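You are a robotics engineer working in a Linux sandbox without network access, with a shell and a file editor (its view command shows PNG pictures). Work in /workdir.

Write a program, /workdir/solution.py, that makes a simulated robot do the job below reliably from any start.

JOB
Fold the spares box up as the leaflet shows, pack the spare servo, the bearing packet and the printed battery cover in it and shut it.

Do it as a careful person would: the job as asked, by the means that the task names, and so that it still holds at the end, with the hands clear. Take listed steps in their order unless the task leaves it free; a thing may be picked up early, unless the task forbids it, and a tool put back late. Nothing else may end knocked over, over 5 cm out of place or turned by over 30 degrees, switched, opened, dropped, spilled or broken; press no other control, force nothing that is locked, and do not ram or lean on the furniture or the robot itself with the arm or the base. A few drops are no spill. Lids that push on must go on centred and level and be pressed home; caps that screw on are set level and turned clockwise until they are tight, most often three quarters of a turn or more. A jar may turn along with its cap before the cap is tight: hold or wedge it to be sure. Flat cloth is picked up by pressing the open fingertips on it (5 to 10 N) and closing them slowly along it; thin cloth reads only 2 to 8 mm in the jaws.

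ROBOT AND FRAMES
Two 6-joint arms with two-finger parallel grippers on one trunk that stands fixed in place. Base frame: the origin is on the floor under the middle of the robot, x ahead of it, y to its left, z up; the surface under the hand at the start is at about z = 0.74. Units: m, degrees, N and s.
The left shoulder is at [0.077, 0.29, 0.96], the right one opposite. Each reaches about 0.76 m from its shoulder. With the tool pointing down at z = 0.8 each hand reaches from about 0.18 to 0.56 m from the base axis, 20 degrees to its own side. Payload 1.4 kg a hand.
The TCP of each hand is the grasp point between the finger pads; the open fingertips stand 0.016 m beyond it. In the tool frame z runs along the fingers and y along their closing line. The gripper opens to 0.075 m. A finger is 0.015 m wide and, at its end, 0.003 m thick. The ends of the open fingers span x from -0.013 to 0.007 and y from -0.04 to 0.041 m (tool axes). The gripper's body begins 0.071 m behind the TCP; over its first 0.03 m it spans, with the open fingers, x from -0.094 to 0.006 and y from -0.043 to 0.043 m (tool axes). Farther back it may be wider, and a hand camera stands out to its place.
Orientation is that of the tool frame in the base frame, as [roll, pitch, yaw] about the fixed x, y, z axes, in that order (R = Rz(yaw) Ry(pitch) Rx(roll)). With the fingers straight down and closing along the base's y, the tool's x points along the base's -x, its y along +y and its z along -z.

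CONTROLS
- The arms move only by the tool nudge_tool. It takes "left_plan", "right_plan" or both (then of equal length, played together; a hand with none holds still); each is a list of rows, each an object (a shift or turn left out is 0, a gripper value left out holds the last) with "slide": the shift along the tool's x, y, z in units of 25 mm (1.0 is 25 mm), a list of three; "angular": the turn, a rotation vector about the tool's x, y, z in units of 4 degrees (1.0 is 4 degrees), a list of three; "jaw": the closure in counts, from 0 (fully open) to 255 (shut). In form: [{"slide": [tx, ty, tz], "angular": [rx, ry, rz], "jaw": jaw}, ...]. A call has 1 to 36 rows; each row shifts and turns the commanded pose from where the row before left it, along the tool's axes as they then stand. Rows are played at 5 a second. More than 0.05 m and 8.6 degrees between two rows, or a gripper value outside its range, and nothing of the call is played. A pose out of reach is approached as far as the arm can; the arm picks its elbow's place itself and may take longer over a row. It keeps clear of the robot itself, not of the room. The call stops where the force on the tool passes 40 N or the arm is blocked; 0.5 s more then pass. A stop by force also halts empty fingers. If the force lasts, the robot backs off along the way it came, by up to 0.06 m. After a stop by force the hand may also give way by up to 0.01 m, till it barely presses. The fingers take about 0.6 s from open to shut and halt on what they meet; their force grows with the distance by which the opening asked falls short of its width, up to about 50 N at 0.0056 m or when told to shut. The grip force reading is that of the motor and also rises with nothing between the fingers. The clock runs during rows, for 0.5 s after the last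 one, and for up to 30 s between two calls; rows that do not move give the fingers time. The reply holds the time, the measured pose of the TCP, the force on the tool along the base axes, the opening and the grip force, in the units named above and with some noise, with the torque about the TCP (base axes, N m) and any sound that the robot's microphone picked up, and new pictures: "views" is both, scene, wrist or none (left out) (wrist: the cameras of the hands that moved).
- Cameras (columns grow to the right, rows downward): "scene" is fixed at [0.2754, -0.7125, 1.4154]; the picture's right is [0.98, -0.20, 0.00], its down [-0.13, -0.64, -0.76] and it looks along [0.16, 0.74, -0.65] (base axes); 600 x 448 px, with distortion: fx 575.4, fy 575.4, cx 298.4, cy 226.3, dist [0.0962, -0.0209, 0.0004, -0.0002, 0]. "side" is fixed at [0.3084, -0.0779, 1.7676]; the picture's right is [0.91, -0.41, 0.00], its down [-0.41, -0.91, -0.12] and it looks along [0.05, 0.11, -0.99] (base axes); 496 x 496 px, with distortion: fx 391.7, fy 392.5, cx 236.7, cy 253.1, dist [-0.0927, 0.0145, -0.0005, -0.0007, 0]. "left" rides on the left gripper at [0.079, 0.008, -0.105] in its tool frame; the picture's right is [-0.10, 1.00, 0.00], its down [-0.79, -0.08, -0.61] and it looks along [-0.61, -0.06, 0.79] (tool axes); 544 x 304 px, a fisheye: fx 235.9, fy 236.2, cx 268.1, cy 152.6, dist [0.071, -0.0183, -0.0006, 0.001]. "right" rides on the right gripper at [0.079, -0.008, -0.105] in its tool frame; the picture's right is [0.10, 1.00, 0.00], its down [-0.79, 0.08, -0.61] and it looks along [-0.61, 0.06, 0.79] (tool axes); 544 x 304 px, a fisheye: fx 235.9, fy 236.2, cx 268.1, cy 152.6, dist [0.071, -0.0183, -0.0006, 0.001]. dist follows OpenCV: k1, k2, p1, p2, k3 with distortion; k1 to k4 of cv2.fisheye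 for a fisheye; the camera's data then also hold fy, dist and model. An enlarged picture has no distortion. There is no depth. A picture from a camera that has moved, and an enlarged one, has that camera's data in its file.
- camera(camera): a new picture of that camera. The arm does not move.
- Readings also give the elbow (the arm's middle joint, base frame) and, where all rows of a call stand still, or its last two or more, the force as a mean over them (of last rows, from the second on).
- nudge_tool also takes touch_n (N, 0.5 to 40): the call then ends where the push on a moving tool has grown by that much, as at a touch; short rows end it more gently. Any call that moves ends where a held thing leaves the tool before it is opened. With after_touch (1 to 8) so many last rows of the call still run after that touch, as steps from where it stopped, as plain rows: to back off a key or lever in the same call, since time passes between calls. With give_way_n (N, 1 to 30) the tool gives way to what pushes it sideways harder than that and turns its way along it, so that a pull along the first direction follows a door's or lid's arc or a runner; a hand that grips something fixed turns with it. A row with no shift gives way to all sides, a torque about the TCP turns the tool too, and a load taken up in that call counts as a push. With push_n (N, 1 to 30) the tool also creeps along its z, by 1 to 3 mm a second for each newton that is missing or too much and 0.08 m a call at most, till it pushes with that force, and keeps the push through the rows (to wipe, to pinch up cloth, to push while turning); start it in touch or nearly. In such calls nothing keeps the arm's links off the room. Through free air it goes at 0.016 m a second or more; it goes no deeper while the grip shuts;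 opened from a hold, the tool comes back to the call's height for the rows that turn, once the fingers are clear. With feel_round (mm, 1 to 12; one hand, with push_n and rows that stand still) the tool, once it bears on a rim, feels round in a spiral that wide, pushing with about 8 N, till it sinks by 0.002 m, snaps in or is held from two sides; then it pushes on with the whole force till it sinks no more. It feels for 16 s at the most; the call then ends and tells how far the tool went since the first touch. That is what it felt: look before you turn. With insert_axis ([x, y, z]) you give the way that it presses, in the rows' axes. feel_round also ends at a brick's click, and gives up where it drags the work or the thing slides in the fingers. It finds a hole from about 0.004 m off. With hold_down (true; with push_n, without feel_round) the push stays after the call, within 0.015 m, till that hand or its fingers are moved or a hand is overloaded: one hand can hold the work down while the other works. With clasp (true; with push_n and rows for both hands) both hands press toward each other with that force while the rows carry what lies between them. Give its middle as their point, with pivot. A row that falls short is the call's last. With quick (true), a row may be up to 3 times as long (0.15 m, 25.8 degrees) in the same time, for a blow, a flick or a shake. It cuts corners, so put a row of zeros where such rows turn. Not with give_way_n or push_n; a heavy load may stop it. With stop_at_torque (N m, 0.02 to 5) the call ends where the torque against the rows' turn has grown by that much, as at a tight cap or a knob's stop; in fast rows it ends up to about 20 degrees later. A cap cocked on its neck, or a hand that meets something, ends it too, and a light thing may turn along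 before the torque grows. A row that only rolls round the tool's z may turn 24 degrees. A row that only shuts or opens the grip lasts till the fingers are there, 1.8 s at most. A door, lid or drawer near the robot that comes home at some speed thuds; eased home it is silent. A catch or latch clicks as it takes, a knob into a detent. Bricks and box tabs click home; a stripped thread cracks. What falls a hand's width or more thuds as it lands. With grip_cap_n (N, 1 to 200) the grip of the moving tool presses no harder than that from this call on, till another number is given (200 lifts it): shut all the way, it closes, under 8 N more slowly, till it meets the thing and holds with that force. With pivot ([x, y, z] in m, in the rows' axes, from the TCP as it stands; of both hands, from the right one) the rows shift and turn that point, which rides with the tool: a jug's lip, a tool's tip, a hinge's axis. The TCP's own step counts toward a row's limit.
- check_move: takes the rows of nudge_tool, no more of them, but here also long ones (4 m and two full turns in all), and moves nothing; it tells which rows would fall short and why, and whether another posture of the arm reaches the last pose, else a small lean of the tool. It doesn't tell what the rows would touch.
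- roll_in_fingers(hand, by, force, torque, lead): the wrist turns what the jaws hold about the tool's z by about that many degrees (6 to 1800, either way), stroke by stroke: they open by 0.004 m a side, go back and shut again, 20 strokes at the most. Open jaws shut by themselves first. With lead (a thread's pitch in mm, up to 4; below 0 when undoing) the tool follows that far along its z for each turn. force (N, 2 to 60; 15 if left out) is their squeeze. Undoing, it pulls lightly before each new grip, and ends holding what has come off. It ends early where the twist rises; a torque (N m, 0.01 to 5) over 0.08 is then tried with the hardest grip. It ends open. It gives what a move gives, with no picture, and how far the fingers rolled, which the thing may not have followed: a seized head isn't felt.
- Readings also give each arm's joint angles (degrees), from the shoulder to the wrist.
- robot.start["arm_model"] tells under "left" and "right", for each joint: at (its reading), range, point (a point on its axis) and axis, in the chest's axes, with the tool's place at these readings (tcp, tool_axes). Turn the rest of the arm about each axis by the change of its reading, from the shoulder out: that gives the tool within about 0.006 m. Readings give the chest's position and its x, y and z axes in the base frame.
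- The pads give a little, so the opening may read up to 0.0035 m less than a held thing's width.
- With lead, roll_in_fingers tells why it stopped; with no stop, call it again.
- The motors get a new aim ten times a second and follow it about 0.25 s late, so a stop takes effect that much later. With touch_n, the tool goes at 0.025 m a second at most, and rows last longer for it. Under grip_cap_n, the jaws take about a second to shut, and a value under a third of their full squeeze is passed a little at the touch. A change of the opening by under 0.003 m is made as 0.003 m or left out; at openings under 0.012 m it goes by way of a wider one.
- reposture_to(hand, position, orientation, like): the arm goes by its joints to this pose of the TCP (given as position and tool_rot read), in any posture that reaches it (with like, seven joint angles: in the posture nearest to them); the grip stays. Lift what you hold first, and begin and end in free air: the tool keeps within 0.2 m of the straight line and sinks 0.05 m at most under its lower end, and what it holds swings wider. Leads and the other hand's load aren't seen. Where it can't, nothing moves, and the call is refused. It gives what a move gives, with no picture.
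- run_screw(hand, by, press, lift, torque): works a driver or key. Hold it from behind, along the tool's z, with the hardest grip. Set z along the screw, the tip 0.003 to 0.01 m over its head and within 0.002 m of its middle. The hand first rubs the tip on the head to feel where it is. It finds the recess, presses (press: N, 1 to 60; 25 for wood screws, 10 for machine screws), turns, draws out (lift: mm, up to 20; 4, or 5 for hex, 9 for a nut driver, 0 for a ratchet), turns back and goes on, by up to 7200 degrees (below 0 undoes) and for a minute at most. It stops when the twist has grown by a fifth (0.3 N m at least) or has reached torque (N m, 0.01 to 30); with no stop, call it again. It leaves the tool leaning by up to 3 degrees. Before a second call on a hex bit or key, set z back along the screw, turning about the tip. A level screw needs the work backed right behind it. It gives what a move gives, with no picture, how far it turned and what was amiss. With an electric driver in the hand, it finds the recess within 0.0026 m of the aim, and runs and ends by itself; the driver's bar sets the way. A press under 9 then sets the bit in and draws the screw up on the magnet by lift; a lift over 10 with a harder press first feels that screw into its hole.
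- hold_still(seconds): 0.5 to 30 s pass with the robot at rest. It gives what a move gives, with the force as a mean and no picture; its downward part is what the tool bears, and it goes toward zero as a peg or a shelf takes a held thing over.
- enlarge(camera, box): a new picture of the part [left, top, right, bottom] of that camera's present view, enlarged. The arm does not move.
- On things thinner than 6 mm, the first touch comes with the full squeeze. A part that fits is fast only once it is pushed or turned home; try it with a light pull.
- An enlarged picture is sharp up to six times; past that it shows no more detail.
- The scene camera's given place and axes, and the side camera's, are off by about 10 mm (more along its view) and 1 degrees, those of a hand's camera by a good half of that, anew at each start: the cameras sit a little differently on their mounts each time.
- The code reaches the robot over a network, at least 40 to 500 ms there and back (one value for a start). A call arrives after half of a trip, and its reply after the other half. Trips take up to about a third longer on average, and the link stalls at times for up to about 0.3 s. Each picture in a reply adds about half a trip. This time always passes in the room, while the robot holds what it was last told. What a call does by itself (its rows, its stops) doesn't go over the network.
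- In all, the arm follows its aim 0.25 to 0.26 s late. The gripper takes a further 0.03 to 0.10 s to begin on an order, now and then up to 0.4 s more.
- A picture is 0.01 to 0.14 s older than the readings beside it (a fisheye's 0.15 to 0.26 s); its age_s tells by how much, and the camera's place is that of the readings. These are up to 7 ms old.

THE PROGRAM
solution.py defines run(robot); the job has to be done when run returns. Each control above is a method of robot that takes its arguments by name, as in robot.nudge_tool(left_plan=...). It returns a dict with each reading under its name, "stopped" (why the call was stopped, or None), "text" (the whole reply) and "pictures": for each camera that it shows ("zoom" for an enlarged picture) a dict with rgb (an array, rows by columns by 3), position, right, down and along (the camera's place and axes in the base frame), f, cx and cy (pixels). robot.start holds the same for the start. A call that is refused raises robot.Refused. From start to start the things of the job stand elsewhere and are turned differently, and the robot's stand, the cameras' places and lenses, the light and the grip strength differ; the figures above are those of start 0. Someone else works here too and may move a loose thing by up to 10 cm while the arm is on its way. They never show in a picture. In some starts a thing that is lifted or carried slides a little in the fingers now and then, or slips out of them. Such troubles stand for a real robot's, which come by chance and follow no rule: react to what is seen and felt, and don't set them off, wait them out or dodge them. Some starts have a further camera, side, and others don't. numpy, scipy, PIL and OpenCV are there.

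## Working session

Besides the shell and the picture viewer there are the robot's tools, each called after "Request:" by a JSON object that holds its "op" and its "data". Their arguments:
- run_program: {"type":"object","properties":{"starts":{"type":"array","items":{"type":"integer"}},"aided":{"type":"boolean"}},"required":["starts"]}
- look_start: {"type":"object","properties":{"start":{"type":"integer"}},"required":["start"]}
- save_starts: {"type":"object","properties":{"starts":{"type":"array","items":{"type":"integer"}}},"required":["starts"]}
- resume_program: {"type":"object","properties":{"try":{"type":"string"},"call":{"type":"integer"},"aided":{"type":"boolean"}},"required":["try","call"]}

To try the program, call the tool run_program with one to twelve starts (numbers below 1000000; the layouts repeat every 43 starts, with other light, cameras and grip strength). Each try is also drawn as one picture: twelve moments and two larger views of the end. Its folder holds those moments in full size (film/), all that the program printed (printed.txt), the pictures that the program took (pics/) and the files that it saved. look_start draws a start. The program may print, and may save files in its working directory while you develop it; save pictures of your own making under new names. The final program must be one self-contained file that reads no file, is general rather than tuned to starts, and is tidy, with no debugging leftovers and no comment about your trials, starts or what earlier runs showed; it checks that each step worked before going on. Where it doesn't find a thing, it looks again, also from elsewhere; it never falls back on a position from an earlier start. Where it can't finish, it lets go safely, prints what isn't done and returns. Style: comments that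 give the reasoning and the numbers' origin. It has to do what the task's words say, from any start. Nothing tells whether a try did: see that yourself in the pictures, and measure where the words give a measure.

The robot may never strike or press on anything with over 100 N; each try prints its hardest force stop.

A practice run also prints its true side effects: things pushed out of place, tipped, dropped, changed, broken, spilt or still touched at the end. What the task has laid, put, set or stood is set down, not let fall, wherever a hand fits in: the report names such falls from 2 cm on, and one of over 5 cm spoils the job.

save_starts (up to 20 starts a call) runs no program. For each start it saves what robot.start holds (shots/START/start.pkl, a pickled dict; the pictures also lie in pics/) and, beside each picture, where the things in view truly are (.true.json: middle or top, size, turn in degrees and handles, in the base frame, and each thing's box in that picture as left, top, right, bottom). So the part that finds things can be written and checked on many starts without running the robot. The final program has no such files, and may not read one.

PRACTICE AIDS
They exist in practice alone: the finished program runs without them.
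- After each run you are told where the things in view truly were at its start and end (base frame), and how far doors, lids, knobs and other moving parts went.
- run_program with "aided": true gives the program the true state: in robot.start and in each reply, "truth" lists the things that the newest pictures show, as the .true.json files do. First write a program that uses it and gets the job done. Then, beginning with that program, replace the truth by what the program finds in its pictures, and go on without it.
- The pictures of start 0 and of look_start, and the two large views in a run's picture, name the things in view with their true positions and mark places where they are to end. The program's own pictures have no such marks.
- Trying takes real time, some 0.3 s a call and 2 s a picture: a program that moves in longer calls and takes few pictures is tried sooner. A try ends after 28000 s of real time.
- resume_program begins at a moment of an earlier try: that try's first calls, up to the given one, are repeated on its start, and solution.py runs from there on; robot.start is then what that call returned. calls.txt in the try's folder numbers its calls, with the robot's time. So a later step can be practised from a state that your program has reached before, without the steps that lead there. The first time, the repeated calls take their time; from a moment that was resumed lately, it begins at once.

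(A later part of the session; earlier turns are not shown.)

```bash
cd /workdir; cat src/b_vision.py
```

```text
# ------------------------------------------------------------- the box's shape
# Box frame: origin on the table under the middle of the base, u towards the lid, v to the
# left, z up. The outlines were measured in rectified pictures of the flat blank.

CARD = 1.6


def both_halves(half):
    return half + [(u, -v) for u, v in half[::-1]]


def list_panels():
    """name: (parent, a point of the crease, its axis, outline); parents come first."""
    panels = {
        'base': (None, None, None, both_halves([(-62, 86), (62, 86)])),
        'front': ('base', (-62, 0), (0, 1, 0), both_halves([(-116, 87), (-62, 87)])),
        'top': ('front', (-116, 0), (0, 1, 0), both_halves([(-121, 83.7), (-116, 83.7)])),
        'inner': ('top', (-121, 0), (0, 1, 0), both_halves(
            [(-173.5, 30), (-175.3, 32), (-175.3, 63), (-173.5, 65), (-173.5, 81), (-121, 83.7)])),
        'back': ('base', (62, 0), (0, -1, 0), both_halves([(62, 86), (116, 86)])),
        'lid': ('back', (116, 0), (0, -1, 0), both_halves([(116, 82.7), (232.5, 82.7)])),
        'flap': ('lid', (232.5, 0), (0, -1, 0), both_halves([(232.5, 78), (279, 66.5)])),
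    }
    ear = [(59.7, 88), (59.7, 138.5), (99.5, 138.5), (119, 128.5), (119, 88)]
    wing = [(121, 82.4), (122.5, 93), (128, 102), (138, 111), (152, 120), (172, 129.5),
            (209.5, 129.5), (227, 82.4)]
    for name, s in (('left', 1), ('right', -1)):
        side = [(-59.7, 86 * s), (-59.7, 140 * s), (59.7, 140 * s), (59.7, 86 * s)]
        panels[name + ' side'] = ('base', (0, 86 * s), (s, 0, 0), side)
        for end, e in (('front', -1), ('back', 1)):
            panels[f'{name} {end} ear'] = (name + ' side', (59.7 * e, 0), (0, -e, 0),
                                           [(u * e, v * s) for u, v in ear])
        panels[name + ' wing'] = ('lid', (0, 82.4 * s), (s, 0, 0), [(u, v * s) for u, v in wing])
    return panels


PANELS = list_panels()


def fold(angles):
    """Each panel's pose in the box frame, given the creases' angles (flat if left out)."""
    poses = {'base': np.eye(4)}
    for name, (parent, point, axis, _) in PANELS.items():
        if parent:
            poses[name] = poses[parent] @ about((*point, CARD / 2), rot(vec(axis) * angles.get(name, 0)))
    return poses


def inside(outline, points):
    """Which of the points (..., 2) lie within an outline."""
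    x, y = points[..., 0], points[..., 1]
    odd = np.zeros(x.shape, bool)
    for (x0, y0), (x1, y1) in zip(outline, outline[1:] + outline[:1]):
        if y0 != y1:
            odd ^= ((y0 > y) != (y1 > y)) & (x < x0 + (y - y0) * (x1 - x0) / (y1 - y0))
    return odd


def list_rims(spacing=5.0):
    """Points along all panels' rims: their panel's number, flat place and outward normal."""
    owner, points, normals = [], [], []
    for k, (_, _, _, outline) in enumerate(PANELS.values()):
        for a, b in zip(vec(outline), np.roll(vec(outline), -1, 0)):
            length = np.linalg.norm(b - a)
            if length < 9:
                continue
            normal = vec(a[1] - b[1], b[0] - a[0]) / length
            if inside(outline, (a + b) / 2 + normal):
                normal = -normal
            for t in np.linspace(3, length - 3, int(length / spacing)) / length:
                owner.append(k)
                points.append((*(a + t * (b - a)), CARD / 2))
                normals.append((*normal, 0))
    return np.array(owner), vec(points), vec(normals)


RIM_OWNER, RIM_POINT, RIM_NORMAL = list_rims()


def covered(panel_poses, rays):
    """Which rays (..., 3) from a camera meet the card; the poses are in the camera's frame."""
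    hit = np.zeros(rays.shape[:-1], bool)
    for name, M in panel_poses.items():
        eye, d = inv(M)[:3, 3], rays @ M[:3, :3]
        t = (CARD / 2 - eye[2]) / np.where(np.abs(d[..., 2]) < 1e-9, 1e-9, d[..., 2])
        hit |= (t > 0) & inside(PANELS[name][3], eye[:2] + t[..., None] * d[..., :2])
    return hit


# ------------------------------------------------------------------ pictures

class Picture:
    """A picture with its lens and pose, and per pixel: warmth, greenness, brightness, R - B."""

    def __init__(self, data, arm=None):
        self.rgb, self.arm = data['rgb'], arm
        self.focal = vec(data['f'], data.get('fy', data['f']))
        self.centre = vec(data['cx'], data['cy'])
        self.dist, self.fisheye = data.get('dist'), data.get('model') == 'fisheye'
        axes = Rotation.from_matrix(vec(data['right'], data['down'], data['along']).T).as_matrix()
        self.pose = pose(axes, vec(data['position']) * 1e3)
        if arm:
            self.q, self.reading = arm.q, arm.reading
            self.nominal = inv(arm.reading) @ self.pose
            self.pose = self.pose_with(arm.offset, arm.mount)
        r, g, b = np.moveaxis(self.rgb.astype(np.float32), 2, 0)
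        total = r + g + b + 20
        self.colour = np.dstack([(r - b) / total, (2 * g - r - b) / total, total / 3, r - b])

    def pose_with(self, offset, mount):
        return self.arm.corrected(self.q, self.reading, offset) @ self.nominal @ mount

    def bend(self, a):
        """The lens's radial law, of the angle (fisheye) or its tangent."""
        d, a2 = self.dist, np.minimum(a * a, 2.2)
        if d is None:
            return a
        if self.fisheye:
            return a * (1 + a2 * (d[0] + a2 * (d[1] + a2 * (d[2] + a2 * d[3]))))
        return a * (1 + a2 * (d[0] + a2 * (d[1] + a2 * d[4])))

    def pixels(self, X):
        """Pixels of points given in the camera's frame."""
        r = np.maximum(np.hypot(X[..., 0], X[..., 1]), 1e-9)
        a = np.arctan2(r, X[..., 2]) if self.fisheye else r / np.maximum(X[..., 2], 1e-3)
        return X[..., :2] * (self.bend(a) / r)[..., None] * self.focal + self.centre

    def rays(self, pixels):
        """Unit rays, in the camera's frame, through pixels."""
        xy = (pixels - self.centre) / self.focal
        r = np.maximum(np.linalg.norm(xy, axis=-1), 1e-9)
        a = r
        for _ in range(5):
            a = a * r / self.bend(a)
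        a = a if self.fisheye else np.arctan(a)
        return np.concatenate([xy * (np.sin(a) / r)[..., None], np.cos(a)[..., None]], -1)

    def at(self, pixels):
        """The colour figures at an (n, m, 2) array of pixels; zero outside the picture."""
        p = np.clip(pixels, -9, 9999).astype(np.float32)
        return cv2.remap(self.colour, p[..., 0], p[..., 1], cv2.INTER_LINEAR)

    def seen(self, points):
        """The colour figures at an (n, m, 3) array of points of the room."""
        return self.at(self.pixels(apply(inv(self.pose), points)))


def cardness(colour, card):
    """0 to 1: how much a colour is like the card's (warmth, greenness)."""
    off = ((colour[..., 0] - card[0]) / 0.06) ** 4 + ((colour[..., 1] - card[1]) / 0.06) ** 4
    return np.exp(-0.5 * off) * np.clip((colour[..., 2] - 30) / 20, 0, 1)


def rims_in_camera(box, angles):
    """The rim points on the faces that a camera sees, their normals, and the panels' poses."""
    poses = {name: box @ M for name, M in fold(angles).items()}
    M = vec(list(poses.values()))[RIM_OWNER]
    X = np.einsum('nij,nj->ni', M[:, :3, :3], RIM_POINT) + M[:, :3, 3]
    face = M[:, :3, 2] * -np.sign(np.sum(M[:, :3, 2] * X, 1))[:, None]
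    return X + face * CARD / 2, np.einsum('nij,nj->ni', M[:, :3, :3], RIM_NORMAL), face, poses


def card_colour(picture, box, angles):
    """The card's colour in this picture: the median of the tan pixels just inside its rims."""
    X, out, _, _ = rims_in_camera(box, angles)
    c = picture.at(picture.pixels(np.stack([X - 10 * out, X - 25 * out]))).reshape(-1, 4)
    c = c[(c[:, 2] > 55) & (c[:, 0] > 0.05) & (c[:, 0] < 0.3) & (np.abs(c[:, 1]) < 0.08)]
    return np.median(c[:, :2], 0) if len(c) > 20 else vec(0.15, 0.01)


def find_edges(picture, box, angles, card, reach):
    """Looks across the box's expected outline, reach pixels each way, for the step from card
    to grey. Returns the rim points' numbers, the pixels found and the normals there."""
    X, out, face, poses = rims_in_camera(box, angles)
    p = picture.pixels(X)
    along = picture.pixels(X + np.cross(face, out)) - p
    n = along[:, ::-1] * (-1, 1) / (np.linalg.norm(along, axis=1)[:, None] + 1e-9)
    n *= np.sign(np.sum((picture.pixels(X + out) - p) * n, 1))[:, None]
    beyond = picture.rays(p[:, None] + n[:, None] * vec(3, 6)[:, None])
    k = np.nonzero((X[:, 2] > 20) & ~covered(poses, beyond).any(1))[0]
    if not len(k):
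        return k, p[k], n[k]
    s = np.arange(-reach - 4, reach + 4.1, 0.5)
    colour = picture.at(p[k, None] + s[:, None] * n[k, None])
    middle = np.arange(8, len(s) - 8)

    def mean(a, first, last):
        return np.mean([a[:, middle + i] for i in range(first, last)], 0)

    like = cardness(colour, card)
    warmth = mean(colour[..., 0], 4, 9)
    # Fingers (dark) and the items (coloured) hide the card: their rims are not its edges.
    grey = (mean(colour[..., 2], 4, 9) > 0.5 * mean(colour[..., 2], -7, -2)) \
        & (warmth < card[0] - 0.07) & (warmth > -0.2)
    slope = mean(colour[..., 3], -2, 0) - mean(colour[..., 3], 1, 3)
    score = slope * grey * (mean(like, -7, -2) - mean(like, 3, 8) > 0.55)
    score *= 1 - 0.3 * np.abs(s[middle]) / reach
    near = np.clip(score.argmax(1)[:, None] + np.arange(-3, 4), 0, len(middle) - 1)
    weight = np.take_along_axis(slope, near, 1)
    weight = np.maximum(weight - 0.4 * weight.max(1)[:, None], 0) + 1e-6
    shift = np.sum(weight * s[middle][near], 1) / weight.sum(1)
    found = score.max(1) > 3
    return k[found], (p[k] + shift[:, None] * n[k])[found], n[k][found]


def edge_misses(picture, box, angles, edges):
    k, found, n = edges
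    return np.sum((picture.pixels(rims_in_camera(box, angles)[0][k]) - found) * n, 1)


def camera_from_blank(picture, box):
    """Where the camera truly was, judged by the flat blank's outline alone; None if unclear."""
    first = inv(picture.pose) @ box
    card, x = card_colour(picture, first, {}), np.zeros(6)
    for reach in (30, 16, 8, 4, 3):
        edges = find_edges(picture, twist(x) @ first, {}, card, reach)
        if len(edges[0]) < 60:
            return None
        x = least_squares(lambda x: np.r_[edge_misses(picture, twist(x) @ first, {}, edges),
                                          x / vec(60, 60, 60, 15, 15, 15)],
                          x, loss='cauchy', f_scale=max(reach / 6, 0.5)).x
    misses = np.abs(edge_misses(picture, twist(x) @ first, {}, edges))
    return box @ inv(twist(x) @ first) if np.percentile(misses, 75) < 0.6 else None


# The open fingers' outermost corners as the hand's camera sees them, in the fingertip frame.
CORNERS = vec((5.9, -39.8, 0), (5.9, 39.8, 0))


def find_fingertips(pictures):
    """Pixels of the two black fingertips, in the median of several pictures of one hand."""
    grey = np.median([p.colour[..., 2] for p in pictures], 0)
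    found = []
    for u, v in pictures[0].pixels(apply(inv(pictures[0].nominal), CORNERS)).astype(int):
        window = cv2.resize(grey[v - 32:v + 44, u - 32:u + 32], None, fx=4, fy=4,
                            interpolation=cv2.INTER_CUBIC)
        dark = window < (np.percentile(window, 5) + np.median(window[:32])) / 2
        labels = cv2.connectedComponents(dark.astype(np.uint8))[1]
        finger = labels == np.bincount(labels[-1], dark[-1]).argmax()
        top = np.argmax(finger.sum(1) >= 6)
        column = np.nonzero(finger[top + 8:top + 16])[1].mean()
        found.append((column / 4 - 0.4 + u - 32, top / 4 - 0.5 + v - 32))
    return vec(found)


def calibrate(pictures, box):
    """Fits each arm's joint offsets and camera mount, and the blank's place, to pictures of
    the flat blank. Returns the blank's pose and the share of the pictures that agree."""
    arms = list(dict.fromkeys(p.arm for p in pictures))
    own = {arm: [p for p in pictures if p.arm is arm] for arm in arms}
    tips = {arm: find_fingertips(own[arm]) for arm in arms}
    views = [(p, camera_from_blank(p, box)) for p in pictures]
    views = [(p, inv(box) @ camera) for p, camera in views if camera is not None]

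    def parts(x):
        return ({arm: (x[12 * i:12 * i + 6], twist(x[12 * i + 6:12 * i + 12]))
                 for i, arm in enumerate(arms)}, box @ twist([x[-3], x[-2], 0, 0, 0, x[-1]]))

    def view_misses(x):
        errors, blank = parts(x)
        to_tip = {arm: inv(own[arm][0].nominal @ errors[arm][1]) for arm in arms}
        # The arms repeat a pose to about 1.2 mm and 0.25 degrees.
        return vec([gap(p.pose_with(*errors[p.arm]) @ to_tip[p.arm], blank @ camera @ to_tip[p.arm])
                    for p, camera in views]) / vec(1.2, 1.2, 1.2, 0.25, 0.25, 0.25)

    def misses(x):
        errors, _ = parts(x)
        fingers = [own[arm][0].pixels(apply(inv(own[arm][0].nominal @ errors[arm][1]), CORNERS))
                   - tips[arm] for arm in arms]
        # Expected sizes, from the task's figures: joints 2.5 degrees, mount 6 mm and 0.5 degrees.
        prior = x[:-3] / np.tile([2.5] * 6 + [6] * 3 + [0.5] * 3, len(arms))
        return np.r_[view_misses(x).ravel(), np.ravel(fingers) / 0.5, prior, x[-3:] / 100]

    if any(sum(p.arm is arm for p, _ in views) < 3 for arm in arms):
        return box, 0.0
    x = least_squares(misses, np.zeros(12 * len(arms) + 3), loss='soft_l1').x
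    errors, blank = parts(x)
    for arm in arms:
        arm.offset, arm.mount = errors[arm]
    for p in pictures:
        p.pose = p.pose_with(*errors[p.arm])
    return blank, np.sum(np.abs(view_misses(x)).max(1) < 4) / len(pictures)


def track(pictures, box, angles, doubts, slip=10.0):
    """Fits the box's place on the table (off by about slip mm) and the creases named in doubts
    (off by about so many degrees) to the outline in the pictures.

    Returns the pose, all angles, each fitted angle's spread and the number of edge points."""
    names = list(doubts)
    spread = np.r_[slip, slip, slip / 2, [doubts[n] for n in names],
                   np.tile([1.2] * 3 + [0.25] * 3, len(pictures))]

    def state(x):
        x = x * spread
        placed = box @ twist([x[0], x[1], 0, 0, 0, x[2]])
        cameras = x[3 + len(names):].reshape(-1, 6)
        folded = {**angles, **{n: angles.get(n, 0) + a for n, a in zip(names, x[3:])}}
        return placed, folded, [twist(c) @ inv(p.pose) @ placed for p, c in zip(pictures, cameras)]

    def misses(x):
        _, folded, views = state(x)
        return np.concatenate([edge_misses(p, v, folded, e) for p, v, e in zip(pictures, views, edges)])

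    x = np.zeros(len(spread))
    cards = [card_colour(p, v, angles) for p, v in zip(pictures, state(x)[2])]
    for reach in (24, 12, 6, 3):
        _, folded, views = state(x)
        edges = [find_edges(p, v, folded, c, reach) for p, v, c in zip(pictures, views, cards)]
        for _ in range(3):
            # Gauss-Newton with Cauchy weights; neighbouring edge points err alike, hence 1 px.
            r = misses(x)
            J = np.stack([(misses(x + 0.01 * d) - r) / 0.01 for d in np.eye(len(x))], 1)
            w = 1 / (1 + (r / max(reach / 5, 0.7)) ** 2) / max(reach / 5, 1) ** 2
            information = J.T @ (J * w[:, None]) + np.eye(len(x))
            x = x - np.linalg.solve(information, J.T @ (w * r) + x)
    placed, folded, _ = state(x)
    sigma = np.sqrt(np.diag(np.linalg.inv(information))) * spread
    return placed, folded, dict(zip(names, sigma[3:])), int(np.sum(np.abs(misses(x)) < 1.5))
```

```bash
cd /workdir; cat src/c_steps.py src/z_dev.py dev/x3.py dev/x2.py; cat mk.sh lg
```

```text
# ----------------------------------------------------------------------- job
# Hand poses are written for the right hand and mirrored for the left.

def tips(u, v, z, R=DOWN, finger=0.0):
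    """The hand's pose that puts the point `finger` mm along the closing line at (u, v, z)."""
    return pose(R, vec(u, v, z) - R[:, 1] * finger)


def mirrored(arm, M):
    return MIRROR @ M @ MIRROR if arm.side > 0 else M


PARK = tips(290, -270, 900, Rx(10) @ DOWN)
OUTER, INNER = -OPEN / 2, OPEN / 2


class Job(Body):

    def __init__(self, robot):
        super().__init__(robot)
        self.box = None
        self.angles = {}

    def other(self, arm):
        return self.left if arm is self.right else self.right

    def at(self, arm, *place, **options):
        """A pose given in the box's frame."""
        return self.box @ mirrored(arm, tips(*place, **options))

    def picture(self, arm):
        return Picture(self.call('camera', camera=arm.name)['pictures'][arm.name], arm)

    def view_from(self, arm, where):
        self.move({arm: [where]}, step=35, turn=7, rest=3, views='wrist')
        if arm.name not in self.reply.get('pictures', {}):
            return self.picture(arm)
        return Picture(self.reply['pictures'][arm.name], arm)

    def park(self, *arms):
        self.move({arm: [(mirrored(arm, PARK), OPEN)] for arm in arms}, step=35, turn=7)

    def rise(self, *arms, height=95):
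        self.move({arm: [pose(arm.aim[:3, :3], (*arm.aim[:2, 3], max(arm.aim[2, 3], TABLE + height)))]
                   for arm in arms}, step=25)

    def learn_arms(self):
        pictures = []
        self.park(*self.arms)
        for arm in self.arms:
            for where in (tips(300, -80, 950), tips(360, -120, 815, Rx(-18) @ DOWN),
                          tips(360, -30, 820, Rx(45) @ DOWN), tips(460, -90, 820, Ry(-15) @ DOWN),
                          tips(340, -40, 825, Rz(90) @ DOWN), tips(340, -60, 830, Rx(35) @ Rz(90) @ DOWN)):
                pictures.append(self.view_from(arm, mirrored(arm, where)))
            self.park(arm)
        self.box, share = calibrate(pictures, self.box)
        for arm in self.arms:
            arm.aim_q = arm.aim_q + arm.offset
            arm.aim = arm.forward(arm.aim_q)[0]
        return share

    def look(self, arms, doubts={}, slip=10.0):
        pictures = [self.picture(arm) for arm in arms]
        self.box, self.angles, sigma, count = track(pictures, self.box, self.angles, doubts, slip)
        return sigma, count

    def drag(self, goal):
        arm = self.right if self.box[1, 3] < 0 else self.left
        self.move({arm: [self.at(arm, 0, -20, 90), self.at(arm, 0, -20, 12)]}, step=25)
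        self.move({arm: [self.at(arm, 0, -20, -7)]}, step=4)
        self.note('pressed', arm)
        held = inv(arm.now) @ self.box
        for _ in range(3):
            left = goal @ inv(self.box)
            self.move({arm: [left @ arm.aim]}, step=8, turn=3, rest=1)
            M = arm.now @ held
            self.box = on_table(*(M[:2, 3]), yaw_of(M))
            self.note('drag', arm)
        self.move({arm: [self.at(arm, 0, -20, -5), self.at(arm, 0, -20, 15)]}, step=8)
        self.note('off', arm)
        self.move({arm: [self.at(arm, -50, -60, 150)]}, step=30, rest=2)
        self.look([arm], slip=15)

    def pry(self, arm, u, hinge, depth, rock):
        """Lifts a flat panel's edge by pinching it against a fingertip pressed on its neighbour."""
        edge, R = -hinge - depth, Rx(1) @ DOWN
        self.move({arm: [(self.at(arm, u, edge - 8, 60, R, OUTER), OPEN), self.at(arm, u, edge - 8, 12, R, OUTER)]})
        self.move({arm: [self.at(arm, u, edge - 8, -3, R, OUTER)]}, step=3)
        self.move({arm: [self.at(arm, u, edge - 8, -40, R, OUTER)]}, step=8)
        self.move({arm: [(self.at(arm, u, edge - 6, -40, R, OUTER), 52)]}, rest=6, grip_cap_n=20)
        self.note('squeezed', arm)
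        self.move({arm: [self.at(arm, u, edge + 69, -40, Rx(-rock) @ DOWN, INNER)]}, turn=4)
        self.note('rocked', arm)
        self.move({arm: [(None, OPEN)]}, rest=2)
        self.move({arm: [self.at(arm, u, edge + 62, 25, Rx(-rock) @ DOWN, INNER)]}, grip_cap_n=200)

    def hold(self, arm):
        """Presses the base down with two fingertips, the hand leaning out of the other's way."""
        R = Rx(30) @ Rz(90) @ DOWN
        self.move({arm: [(self.at(arm, 0, -70, 110, R), 56), self.at(arm, 0, -40, 50, R), self.at(arm, 0, -40, 14, R)]}, step=30, turn=7)
        self.move({arm: [self.at(arm, 0, -40, 1, R)]}, step=3)
        self.move({arm: [self.at(arm, 0, -40, -22, R)]}, step=8)
        self.note('hold', arm)

    def unhold(self, arm):
        R = Rx(30) @ Rz(90) @ DOWN
        self.move({arm: [self.at(arm, 0, -40, 0, R), self.at(arm, 0, -40, 50, R), self.at(arm, 0, -70, 110, R)]}, step=15)
        self.note('unhold', arm)

    def fold_side(self, arm):
        R = Rx(25) @ DOWN

        def finger(v, z, width):
            return self.at(arm, 0, v, z, R, -width / 2), width

        self.move({arm: [finger(-165, 70, OPEN), finger(-152, 12, OPEN)]}, step=30)
        self.move({arm: [finger(-150, 1, OPEN), finger(-130, 2, OPEN)]}, step=3)
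        self.note('under', arm)
        self.move({arm: [finger(-122, 15, OPEN), finger(-116, 28, OPEN)]}, step=5)
        self.note('up', arm)
        self.move({arm: [finger(-100, 38, 50), finger(-86, 40, 25), finger(-70, 38, 0)]}, step=8)
        self.note('over', arm)
        self.move({arm: [finger(-55, 28, 0), finger(-47, 16, 0)]}, step=6, rest=1)
        self.note('down', arm)
        self.move({arm: [finger(-60, 34, 0), finger(-86, 44, 0), finger(-115, 50, 0), finger(-130, 80, 0)]}, step=12)
        self.note('side', arm)

    def fold_ear(self, arm, end):
        """end: -1 for the front ear, 1 for the back one."""
        wall = -86 - 48 * np.cos(np.radians(self.angles[arm.name + ' side']))

        def jaws(out, width, z=36, outer=wall - 10):
            u = end * (60 + out) - (5 if end < 0 else 0)
            return self.at(arm, u, outer, z, DOWN, -width / 2), width

        self.move({arm: [jaws(40, 0, 90, wall - 25), jaws(40, 0, 36, wall - 25)]}, step=25)
        self.move({arm: [jaws(40, 0), jaws(36, 30)]}, step=6)
        self.note('ear a', arm)
        self.move({arm: [jaws(22, 44), jaws(0, 50)]}, step=6)
        self.note('ear b', arm)
        far = 34 if end > 0 else 25
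        self.move({arm: [jaws(-15, 46), jaws(-far, 36, outer=wall - 5), jaws(-far, 16, outer=wall - 2)]}, step=6, rest=3)
        self.note('ear c', arm)
        self.move({arm: [jaws(-far + 5, 40), jaws(0, 52), jaws(15, 50), jaws(15, 50, 90)]}, step=12)
        self.note('ear', arm)


# ---- dev harness
import builtins, pickle, time, traceback
np.set_printoptions(precision=1, suppress=True, linewidth=200)
_log=open('log.txt','a')
def print(*a,**k): builtins.print(*a,**k,file=_log); _log.flush()
SHORT={'left side':'Ls','right side':'Rs','left front ear':'Lfe','right front ear':'Rfe','left back ear':'Lbe','right back ear':'Rbe','front wall':'fr','wall top':'top','inner wall':'in','back wall':'bk','lid':'lid','left lid wing':'Lw','right lid wing':'Rw','lid flap':'fl'}
NAME={'front wall':'front','wall top':'top','inner wall':'inner','back wall':'back','left lid wing':'left wing','right lid wing':'right wing','lid flap':'flap'}
REC=[]
class Dev(Job):
    calls=0; X=np.eye(4)
    def call(self,control,**k):
        r=super().call(control,**k); self.calls+=1; self.absorb(r)
        if control=='nudge_tool': REC.append([(a.name,a.aim_q-a.offset+a.lead,a.solve(a.reading,a.q,-9)[0],a.forward(a.q)[1],a.force,vec(r[a.name+'_moment']),a.reading) for a in self.arms])
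        ex=[l for l in r.get('text','').split('\n') if not l.startswith(('t:','left_','right_','chest','left joints','right joints','stops so far','stopped'))]
        if (ex and control!='enlarge') or r.get('stopped'): print('   NOTE',self.calls,r.get('stopped'),ex)
        return r
    def absorb(self,r):
        if 'truth' in r:
            self.fresh=set()
            for t in r['truth'] or []: self.truth[t['name']]=t; self.fresh.add(t['name'])
    def true_box(self):
        t=self.truth['spares box']; yaw=t['yaw']+90
        s=self.truth.get('spares box right side') or self.truth.get('spares box left side')
        for n,sg in (('right',-1),('left',1)):
            if f'spares box {n} side' in self.fresh:
                a=vec(self.truth[f'spares box {n} side']['axis'])*sg; y2=np.degrees(np.arctan2(a[1],a[0])); yaw=(yaw+y2)/2 if abs(yaw-y2)<2 else yaw; break
        return self.X@on_table(t['centre'][0]*1e3,t['centre'][1]*1e3,yaw)
    def true_angles(self):
        return {NAME.get(n[11:],n[11:]):t['now'] for n,t in self.truth.items() if n.startswith('spares box ') and 'now' in t}
    def cheat(self): self.box=self.true_box(); self.angles=self.true_angles()
    def note(self,tag,*arms):
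        s=f'{self.calls:3d} {tag:10s}'
        if 'spares box' in self.truth:
            B=self.true_box(); t=self.truth['spares box']
            s+=' '+' '.join(f"{SHORT[n[11:]]}{'' if n in self.fresh else '?'}={t['now']:.0f}" for n,t in sorted(self.truth.items()) if n[11:] in SHORT and n.startswith('spares') and abs(t['now'])>0.5)
            s+=f" | dbox{gap(self.box,B)[[0,1,5]]} z{t['centre'][2]*1e3-741:.0f} t{t['tilt']}"
        else: B=self.box
        for a in arms:
            M=inv(B)@a.now
            s+=f" | {a.name[0].upper()}{M[:3,3]} lag{gap(a.now,a.aim).round(0)} w{a.width:.0f} g{a.grip:.0f} F{a.force.round(0)}"
        print(s)
    def snap(self,where=(0,0,30),half=110,cam='scene'):
        c=Picture(self.cams[cam]); u,v=c.pixels(apply(inv(c.pose),apply(self.box,where))); H,W=c.rgb.shape[:2]; hv=half*H/W
        u=np.clip(u,half,W-half); v=np.clip(v,hv,H-hv)
        self.call('enlarge',camera=cam,box=[int(u-half),int(v-hv),int(u+half),int(v+hv)])
    def save(self,tag):
        d={k:v for k,v in self.__dict__.items() if k not in('robot','left','right','arms','reply')}
        pickle.dump((d,self.left.__dict__,self.right.__dict__),open(f'ck_{tag}.pkl','wb'))
        print(f'== checkpoint {tag} call {self.calls} t={self.reply.get("t")}')
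def begin(robot,ck=None):
    if ck is None:
        j=Dev(robot); j.truth={}; j.fresh=set(); j.absorb(robot.start); j.cams=dict(robot.start['pictures']); return j
    d,l,r=pickle.load(open(ck,'rb')); j=Dev.__new__(Dev); j.__dict__.update(d); j.robot=robot; j.reply=robot.start
    j.left,j.right=Arm.__new__(Arm),Arm.__new__(Arm); j.left.__dict__.update(l); j.right.__dict__.update(r); j.arms=(j.left,j.right)
    return j
def run(robot):
    try: experiment(robot)
    except Exception: print(traceback.format_exc())
    pickle.dump(REC,open('rec.pkl','wb'))
def experiment(robot):
    j=begin(robot,'/workdir/runs/021_start6/ck_drag.pkl'); L,R=j.arms
    for arm in (R,L):
        for k in range(2):
            j.cheat(); j.pry(arm,0,86,54,22); j.note('pried')
        j.rise(arm); j.park(arm)
    j.save('pry')
    j.cheat(); j.hold(L); j.cheat(); j.fold_side(R); j.snap(); j.park(R); j.unhold(L); j.park(L)
    j.cheat(); j.hold(R); j.cheat(); j.fold_side(L); j.save('sides')
    for e in (-1,1): j.cheat(); j.fold_ear(L,e)
    j.snap(); j.park(L); j.unhold(R); j.park(R); j.cheat(); j.hold(L)
    for e in (-1,1): j.cheat(); j.fold_ear(R,e)
    j.snap(); j.park(R); j.unhold(L); j.park(L); j.snap(); j.save('ears')
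def trial(j,arm,tilt=-0.5,pitch=0,depth=-17,cap=8,w=56,rock=10,rate=4,out=8,wait=6,flat=True,u=0,dz=0):
    nm=arm.name+' side'; ang=lambda: j.true_angles()[nm]
    j.cheat(); edge=-140; R0=Ry(pitch)@DOWN; R=Rx(tilt)@R0
    if flat and abs(ang())>0.15:
        j.move({arm:[(j.at(arm,u,-132,12,R0,OUTER),OPEN)]}); j.move({arm:[j.at(arm,u,-132,-4,R0,OUTER)]},step=5); j.move({arm:[j.at(arm,u,-132,10,R0,OUTER)]}); j.cheat()
    a0=ang()
    j.move({arm:[(j.at(arm,u,edge-out,12,R,OUTER),OPEN)]})
    j.move({arm:[j.at(arm,u,edge-out,-3,R,OUTER)]},step=3); j.move({arm:[j.at(arm,u,edge-out,depth,R,OUTER)]},step=8)
    j.move({arm:[(j.at(arm,u,edge-out+2,depth,R,OUTER),w)]},rest=wait,grip_cap_n=cap); a1=ang(); g1,w1=arm.grip,arm.width; F=arm.force[2]
    j.move({arm:[about(apply(j.box,(u,-arm.side*(edge-out+2+37.5+w1/2),depth)),rot(j.box[:3,0]*rock*arm.side))@pose(p=(0,0,dz))@arm.aim]},turn=rate); a2=ang(); g2=arm.grip
    j.move({arm:[(None,OPEN)]},rest=2)
    j.move({arm:[j.at(arm,u,edge-out,12,R,OUTER)]},grip_cap_n=200)
    return f'a0 {a0:.1f} F{F:.0f} sq {a1:.1f} g{g1:.0f} w{w1:.0f} -> {a2:.1f} g{g2:.0f} res {ang():.1f}'
def experiment(robot):
    j=begin(robot,'/workdir/runs/021_start6/ck_drag.pkl')
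    for arm in j.arms:
        j.cheat(); j.move({arm:[j.at(arm,0,-110,60)]}); j.picture(arm)
        for k in [dict(depth=d,cap=c,tilt=t,w=w) for d,c,t,w in ((-30,12,0,56),(-30,12,1.5,56),(-30,12,-1.5,56),(-30,25,0,50),(-40,12,0,56),(-40,12,1.5,56),(-40,12,-1.5,56),(-40,25,0,50),(-40,6,0,56),(-50,15,0.5,54),(-35,15,0.5,54))]:
            print(arm.name,list(k.values()),trial(j,arm,**k))
        print(arm.name,trial(j,arm,depth=-35,cap=15,tilt=0.5,w=54,rock=24))
        j.rise(arm); j.park(arm)
    j.save('pry')
#!/bin/sh
cat src/a_base.py src/b_vision.py src/c_steps.py src/z_dev.py dev/$1.py > solution.py && python3 -m py_compile solution.py
#!/bin/sh
d=$(ls -d runs/* | tail -1); n=${d%%_*}; for x in ${n}_*; do echo "# $x"; cut -c1-${1:-260} $x/log.txt; done
```

```bash
cd /workdir; ls runs | tail -8; ls runs/024_start6 runs/024_start6/pics; cat runs/024_start6/log.txt | cut -c1-250; cat shots/6/pics/000_scene.true.json | head -c 5000
```

```text
018_start3
018_start4
019_start6
020_start6
021_start6
022_start6
023_start6
024_start6
runs/024_start6:
calls.txt
ck_ears.pkl
ck_pry.pkl
ck_sides.pkl
film
film.png
log.txt
pics
printed.txt
rec.pkl
solution.py

runs/024_start6/pics:
090_zoom.json
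090_zoom.png
119_zoom.json
119_zoom.png
139_zoom.json
139_zoom.png
144_zoom.json
144_zoom.png
 28 squeezed    | dbox[ 1. -3.  0.] z0 t0 | R[  -3.2 -105.3   -3.3] lag[  2.  -0. -36.  -0.  -2.  -0.] w65 g17 F[-3. -5. 21.]
 29 rocked      | dbox[ 1. -1.  0.] z0 t0 | R[  -1.  -104.7    9.3] lag[  0.  -0. -35.   0.  -1.  -1.] w52 g0 F[-0.  0. 14.]
 31 pried       | dbox[ 1. -1.  0.] z0 t0
 35 squeezed    | dbox[-0.1 -4.   0. ] z0 t0 | R[  -1.9 -105.1   -3.2] lag[  2.   1. -36.  -0.  -1.  -0.] w64 g16 F[-2. -4. 20.]
 36 rocked      | dbox[ 1. -2.  0.] z0 t0 | R[  -0.5 -104.6    9.4] lag[ -1.   1. -35.   1.  -1.  -1.] w52 g0 F[-2. -2. 14.]
 38 pried       | dbox[-0. -2.  0.] z0 t0
 44 squeezed    | dbox[0.1 4.  0. ] z0 t0 | L[ -1.4 105.8  -2.6] lag[  1.  -1. -37.   0.  -1.  -0.] w63 g18 F[-3.  5. 21.]
 45 rocked     Ls=2 | dbox[1. 2. 0.] z0 t0 | L[ -0.4 105.8  10.3] lag[ -1.  -2. -36.  -1.  -1.   1.] w52 g0 F[-2.  1. 14.]
 47 pried      Ls=2 | dbox[0. 2. 0.] z0 t0
 51 squeezed   Ls=3 | dbox[0.1 5.  0. ] z0 t0 | L[ -1.3 107.1  -2.4] lag[  1.  -4. -37.   0.  -1.   1.] w60 g17 F[-1.  6. 22.]
 52 rocked     Ls=3 | dbox[0. 2. 0.] z0 t0 | L[  0.7 109.   10.8] lag[ -1.  -5. -37.  -1.  -1.   1.] w52 g0 F[-0.  1. 15.]
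 54 pried      Ls=3 | dbox[0. 2. 0.] z0 t0
== checkpoint pry call 56 t=120.0
 59 hold       Ls=3 | dbox[ 1. -0.  0.] z0 t0 | L[-2.8 40.5  2.5] lag[  2.  -1. -25.   0.  -0.  -0.] w56 g0 F[-6.  5. 20.]
 61 under      Ls=3 | dbox[-0. -1.  0.] z0 t0 | R[   0.7 -101.1   16.6] lag[-1.  6.  1.  1. -0.  0.] w75 g1 F[-3. -3.  2.]
 62 up         Ls=3 | dbox[ 1. -1.  0.] z0 t0 | R[ -0.8 -82.   42.8] lag[-0.  1.  1.  1.  0.  0.] w75 g0 F[-0. -0. -1.]
 63 over       Ls=3 | dbox[ 1. -2.  0.] z0 t0 | R[ -0.6 -69.2  36.5] lag[-0.  1.  1.  1.  0.  0.] w0 g35 F[-2. -1.  0.]
 64 down       Ls=3 | dbox[ 1. -2.  0.] z0 t0 | R[ -1.7 -44.3  16.7] lag[ 1. -1. -1.  0. -0. -0.] w0 g36 F[-2. -2.  1.]
 65 side       Ls=3 | dbox[ 1. -2.  0.] z0 t0 | R[  -0.5 -128.    80.8] lag[-1. -0. -1. -0. -0.  0.] w0 g36 F[-0.  1. -1.]
 68 unhold     Ls=3 | dbox[ 2. -2.  0.] z0 t0 | L[ -3.1  72.1 110.1] lag[ 1. -0. -0.  0.  0. -0.] w56 g0 F[ 0. -0. -2.]
 72 hold       Ls=3 | dbox[1. 1. 0.] z0 t0 | R[ -1.4 -39.4   2.2] lag[  0.  -2. -24.  -0.  -0.   0.] w57 g0 F[-5. -6. 17.]
 74 under      Ls=3 | dbox[1. 1. 0.] z0 t0 | L[ -0.1 101.6  16.2] lag[-1. -7.  2. -1.  0. -0.] w75 g0 F[-2.  2.  1.]
 75 up         Ls=29 | dbox[1. 1. 0.] z0 t0 | L[ 0.7 94.8 38.9] lag[ -2. -14.   5.  -3.   0.  -0.] w75 g0 F[ 0.  3. -1.]
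 76 over       Ls=71 | dbox[1. 1. 0.] z0 t0 | L[-0.1 94.9 39.8] lag[ -1. -26.  -2.  -5.   0.  -1.] w1 g52 F[-5. 10.  8.]
 77 down       Ls=75 | dbox[ 1. -0.  0.] z0 t0 | L[ 0.5 91.2 38.8] lag[ -2. -44. -23.  -8.  -0.  -0.] w1 g52 F[-5. 16. 22.]
 78 side       bk=3 Ls=53 Rs=12 | dbox[ 6.3 19.9  1.1] z17 t12 | L[  0.  103.4  74. ] lag[-4.  7.  6.  1.  0. -1.] w1 g52 F[ 2. -4. -7.]
== checkpoint sides call 78 t=172.5
   NOTE 79 stopped in row 5 (left hand): the held thing left the tool; the commanded pose is now the measured one []
 80 ear a      bk=4 Ls=29 lid=2 Rfe=1 Rs=2 | dbox[-15.8  17.2  10.7] z4 t2 | L[-66.8 107.5  34.7] lag[ 0. -0.  1. -0. -0.  0.] w30 g0 F[-2.  2. -0.]
 81 ear b      bk=4 Ls=29 lid=2 Rfe=1 Rs=2 | dbox[-15.8  17.2  10.7] z4 t2 | L[-32.4  92.7  35. ] lag[-0. -2.  1. -0.  0. -0.] w50 g0 F[-1.  1.  0.]
 82 ear c      bk=4 Ls=29 lid=2 Rfe=1 Rs=2 | dbox[-15.8  17.2  10.7] z4 t2 | L[-7.1 96.4 34. ] lag[ 1. -2.  2. -0. -0. -0.] w16 g0 F[ 0. -1. -0.]
 83 ear        bk=4 Ls=29 lid=2 Rfe=1 Rs=2 | dbox[-15.8  17.2  10.7] z4 t2 | L[-46.9  93.7  91. ] lag[-1. -1. -1. -0.  0.  0.] w49 g0 F[-0.  2.  0.]
 85 ear a      bk=4 Lw=4 Ls=29 lid=2 Rfe=1 Rs=2 | dbox[0. 0. 0.] z4 t2 | L[ 96.9 125.3  35.2] lag[-0. -3.  1. -1.  0.  0.] w30 g0 F[-4.  2. -0.]
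 86 ear b      bk=4 Lw=4 Ls=29 lid?=2 Rfe=1 Rs=2 | dbox[ 1. -0.  0.] z4 t2 | L[ 58.1 115.5  34.3] lag[ 1. -2.  2. -1. -0. -0.] w50 g0 F[ 4. -0. -1.]
 87 ear c      bk=5 Lw=4 Ls=34 lid?=2 Rfe=1 Rs=2 | dbox[ 1. -3.  0.] z3 t2 | L[ 25.2 127.   34.9] lag[ 1. -2.  1. -1. -0. -0.] w16 g0 F[ 2. -1. -1.]
 88 ear        bk=5 Lw=4 Ls=34 lid=2 Rfe=1 Rs=2 | dbox[ 1.  -3.  -0.5] z3 t2 | L[ 73.2 120.7  89.5] lag[ 1. -4.  0. -1.  0.  0.] w50 g0 F[-1. -1. -1.]
 91 unhold     bk=2 Lw?=4 Ls=34 lid=1 Rfe=1 Rw=1 Rs=2 | dbox[ 2.  -1.  -0.5] z6 t3 | R[ -1.7 -71.9 104.7] lag[-0.  3.  5.  2.  0.  1.] w57 g0 F[-0.  1. -2.]
 95 hold       bk=9 fr=1 Lw=4 Ls=34 lid=2 Rfe?=1 Rw?=1 Rs=1 | dbox[ 2.  -1.  -0.3] z0 t0 | L[-2.9 41.2  2.2] lag[  1.   0. -24.   0.  -0.  -0.] w55 g0 F[-7.  6. 25.]
 97 ear a      bk=8 fr=1 Lw?=4 Ls=34 lid=2 Rfe=1 Rw?=1 Rs=1 | dbox[ 1. -2.  0.] z0 t0 | R[-103.  -130.3   32.6] lag[1. 4. 3. 1. 0. 0.] w30 g0 F[-2. -2.  2.]
 98 ear b      bk=8 fr=1 Lw?=4 Ls=34 lid=2 Rfe=1 Rw?=1 Rs=1 | dbox[ 2. -2.  0.] z0 t0 | R[ -68.5 -121.4   32.5] lag[1. 5. 3. 2. 0. 0.] w50 g0 F[-4. -2.  1.]
 99 ear c      bk=8 fr=1 Lw?=4 Ls=34 lid?=2 Rfe=1 Rw?=1 Rs=1 | dbox[ 2. -3.  0.] z0 t0 | R[ -47.4 -131.    28. ] lag[ 5.  7.  8.  2. -0.  0.] w16 g0 F[ 1.  1. -1.]
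100 ear        bk=8 fr=1 Lw=4 Ls=34 lid=2 Rfe=1 Rw?=1 Rs=1 | dbox[ 3. -3.  0.] z0 t0 | R[ -83.4 -119.6   86.7] lag[0. 4. 3. 2. 0. 0.] w49 g0 F[-1. -1. -1.]
102 ear a      bk=8 fr=1 Lw?=4 Ls=34 lid=2 Rfe?=1 Rw=1 Rs=1 | dbox[-0. -1.  0.] z0 t0 | R[  96.9 -134.7   34.1] lag[-2.  6.  2.  2.  0.  0.] w30 g0 F[-2. -0.  1.]
103 ear b      bk=8 fr=1 Lw?=4 Ls=34 lid?=2 Rfe=1 Rw=1 Rs=1 | dbox[ 1. -2.  0.] z0 t0 | R[  59.2 -121.2   32.5] lag[-1.  4.  4.  2.  1.  0.] w50 g0 F[4. 3. 0.]
104 ear c      bk=8 fr=1 Lw?=4 Ls=34 lid?=2 Rfe=1 Rw=1 Rs=1 | dbox[ 1. -2.  0.] z0 t0 | R[  24.4 -131.1   31.2] lag[0. 5. 5. 2. 0. 1.] w16 g0 F[3. 2. 0.]
105 ear        bk=8 fr=1 Lw?=4 Ls=34 lid=2 Rfe?=1 Rw=1 Rs=1 | dbox[ 1. -2.  0.] z0 t0 | R[  71.8 -124.5   83.9] lag[1. 8. 6. 2. 0. 1.] w49 g0 F[-4. -4. -1.]
108 unhold     bk=2 fr=1 Lw=3 Ls=34 lid?=2 Rfe?=1 Rw?=1 Rs?=1 | dbox[ 1. -3.  0.] z4 t2 | L[  0.5  74.4 110.1] lag[-1. -1. -0.  0.  0. -0.] w56 g0 F[ 1. -1. -2.]
== checkpoint ears call 110 t=None
{"time_s": 0.0, "things": [{"name": "spares box", "centre": [0.373, 0.037, 0.741], "size": [0.172, 0.124, 0.002], "yaw": -91.0, "tilt": 0, "foot_top_z": [0.74, 0.742], "box": [335, 209, 465, 309]}, {"name": "spare servo", "centre": [0.334, 0.242, 0.75], "size": [0.054, 0.041, 0.02], "yaw": -49.0, "tilt": 0, "foot_top_z": [0.74, 0.76], "box": [331, 332, 367, 375]}, {"name": "spares box inside", "top": [0.374, 0.037, 0.742], "size": [0.146, 0.091], "yaw": -91.0}, {"name": "bearing packet", "centre": [0.511, 0.222, 0.749], "size": [0.056, 0.038, 0.018], "yaw": 95.0, "tilt": 0, "foot_top_z": [0.74, 0.758], "box": [231, 263, 276, 306]}, {"name": "printed battery cover", "centre": [0.392, -0.167, 0.749], "size": [0.044, 0.072, 0.018], "yaw": 151.0, "tilt": 0, "foot_top_z": [0.74, 0.758], "box": [437, 165, 476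, 196]}, {"name": "spares box right front ear", "centre": [0.281, -0.074, 0.741], "handles": [[0.259, -0.069, 0.741]], "moves": "turns", "axis": [0.02, 1.0, 0.0], "pivot": [0.311, -0.075, 0.741], "now": -0.0, "shut_open": [90.0, 0.0], "box": [463, 222, 511, 257]}, {"name": "spares box left side", "centre": [0.375, 0.15, 0.741], "moves": "turns", "axis": [1.0, -0.02, 0.0], "pivot": [0.375, 0.123, 0.741], "now": -0.0, "shut_open": [90.0, 0.0], "box": [314, 269, 406, 332]}, {"name": "spares box left front ear", "centre": [0.286, 0.152, 0.741], "handles": [[0.263, 0.141, 0.741]], "moves": "turns", "axis": [0.02, 1.0, 0.0], "pivot": [0.315, 0.152, 0.741], "now": -0.0, "shut_open": [90.0, 0.0], "box": [386, 309, 444, 351]}, {"name": "spares box right side", "centre": [0.37, -0.076, 0.741], "moves": "turns", "axis": [-1.0, 0.02, 0.0], "pivot": [0.371, -0.049, 0.741], "now": -0.0, "shut_open": [90.0, 0.0], "box": [396, 193, 478, 240]}, {"name": "spares box front wall", "centre": [0.284, 0.039, 0.741], "moves": "turns", "axis": [0.02, 1.0, 0.0], "pivot": [0.311, 0.039, 0.741], "now": -0.0, "shut_open": [90.0, 0.0], "box": [407, 241, 498, 329]}, {"name": "spares box wall top", "centre": [0.254, 0.04, 0.741], "moves": "turns", "axis": [0.02, 1.0, 0.0], "pivot": [0.257, 0.04, 0.741], "now": -0.0, "shut_open": [90.0, 0.0], "box": [444, 257, 500, 329]}, {"name": "spares box inner wall", "centre": [0.225, 0.04, 0.741], "handles": [[0.206, 0.041, 0.741]], "moves": "turns", "axis": [0.02, 1.0, 0.0], "pivot": [0.252, 0.04, 0.741], "now": -0.0, "shut_open": [90.0, 0.0], "box": [447, 258, 534, 348]}, {"name": "spares box left back ear", "centre": [0.464, 0.148, 0.741], "handles": [[0.486, 0.137, 0.741]], "moves": "turns", "axis": [-0.02, -1.0, 0.0], "pivot": [0.435, 0.149, 0.741], "now": 0.0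, "shut_open": [90.0, 0.0], "box": [288, 253, 330, 290]}, {"name": "white tray", "centre": [0.465, 0.405, 0.758], "size": [0.21, 0.33, 0.036], "yaw": -90.0, "tilt": 0, "foot_top_z": [0.74, 0.776], "box": [22, 274, 346, 457]}, {"name": "spares box right back ear", "centre": [0.459, -0.077, 0.741], "handles": [[0.481, -0.074, 0.741]], "moves": "turns", "axis": [-0.02, -1.0, 0.0], "pivot": [0.43, -0.078, 0.741], "now": 0.0, "shut_open": [90.0, 0.0], "box": [378, 185, 412, 209]}, {"name": "orange plug", "centre": [0.345, -0.262, 0.746], "size": [0.012, 0.012, 0.04], "yaw": -90.0, "tilt": 90, "foot_top_z": [0.74, 0.752], "box": [493, 158, 505, 171]}]}
```

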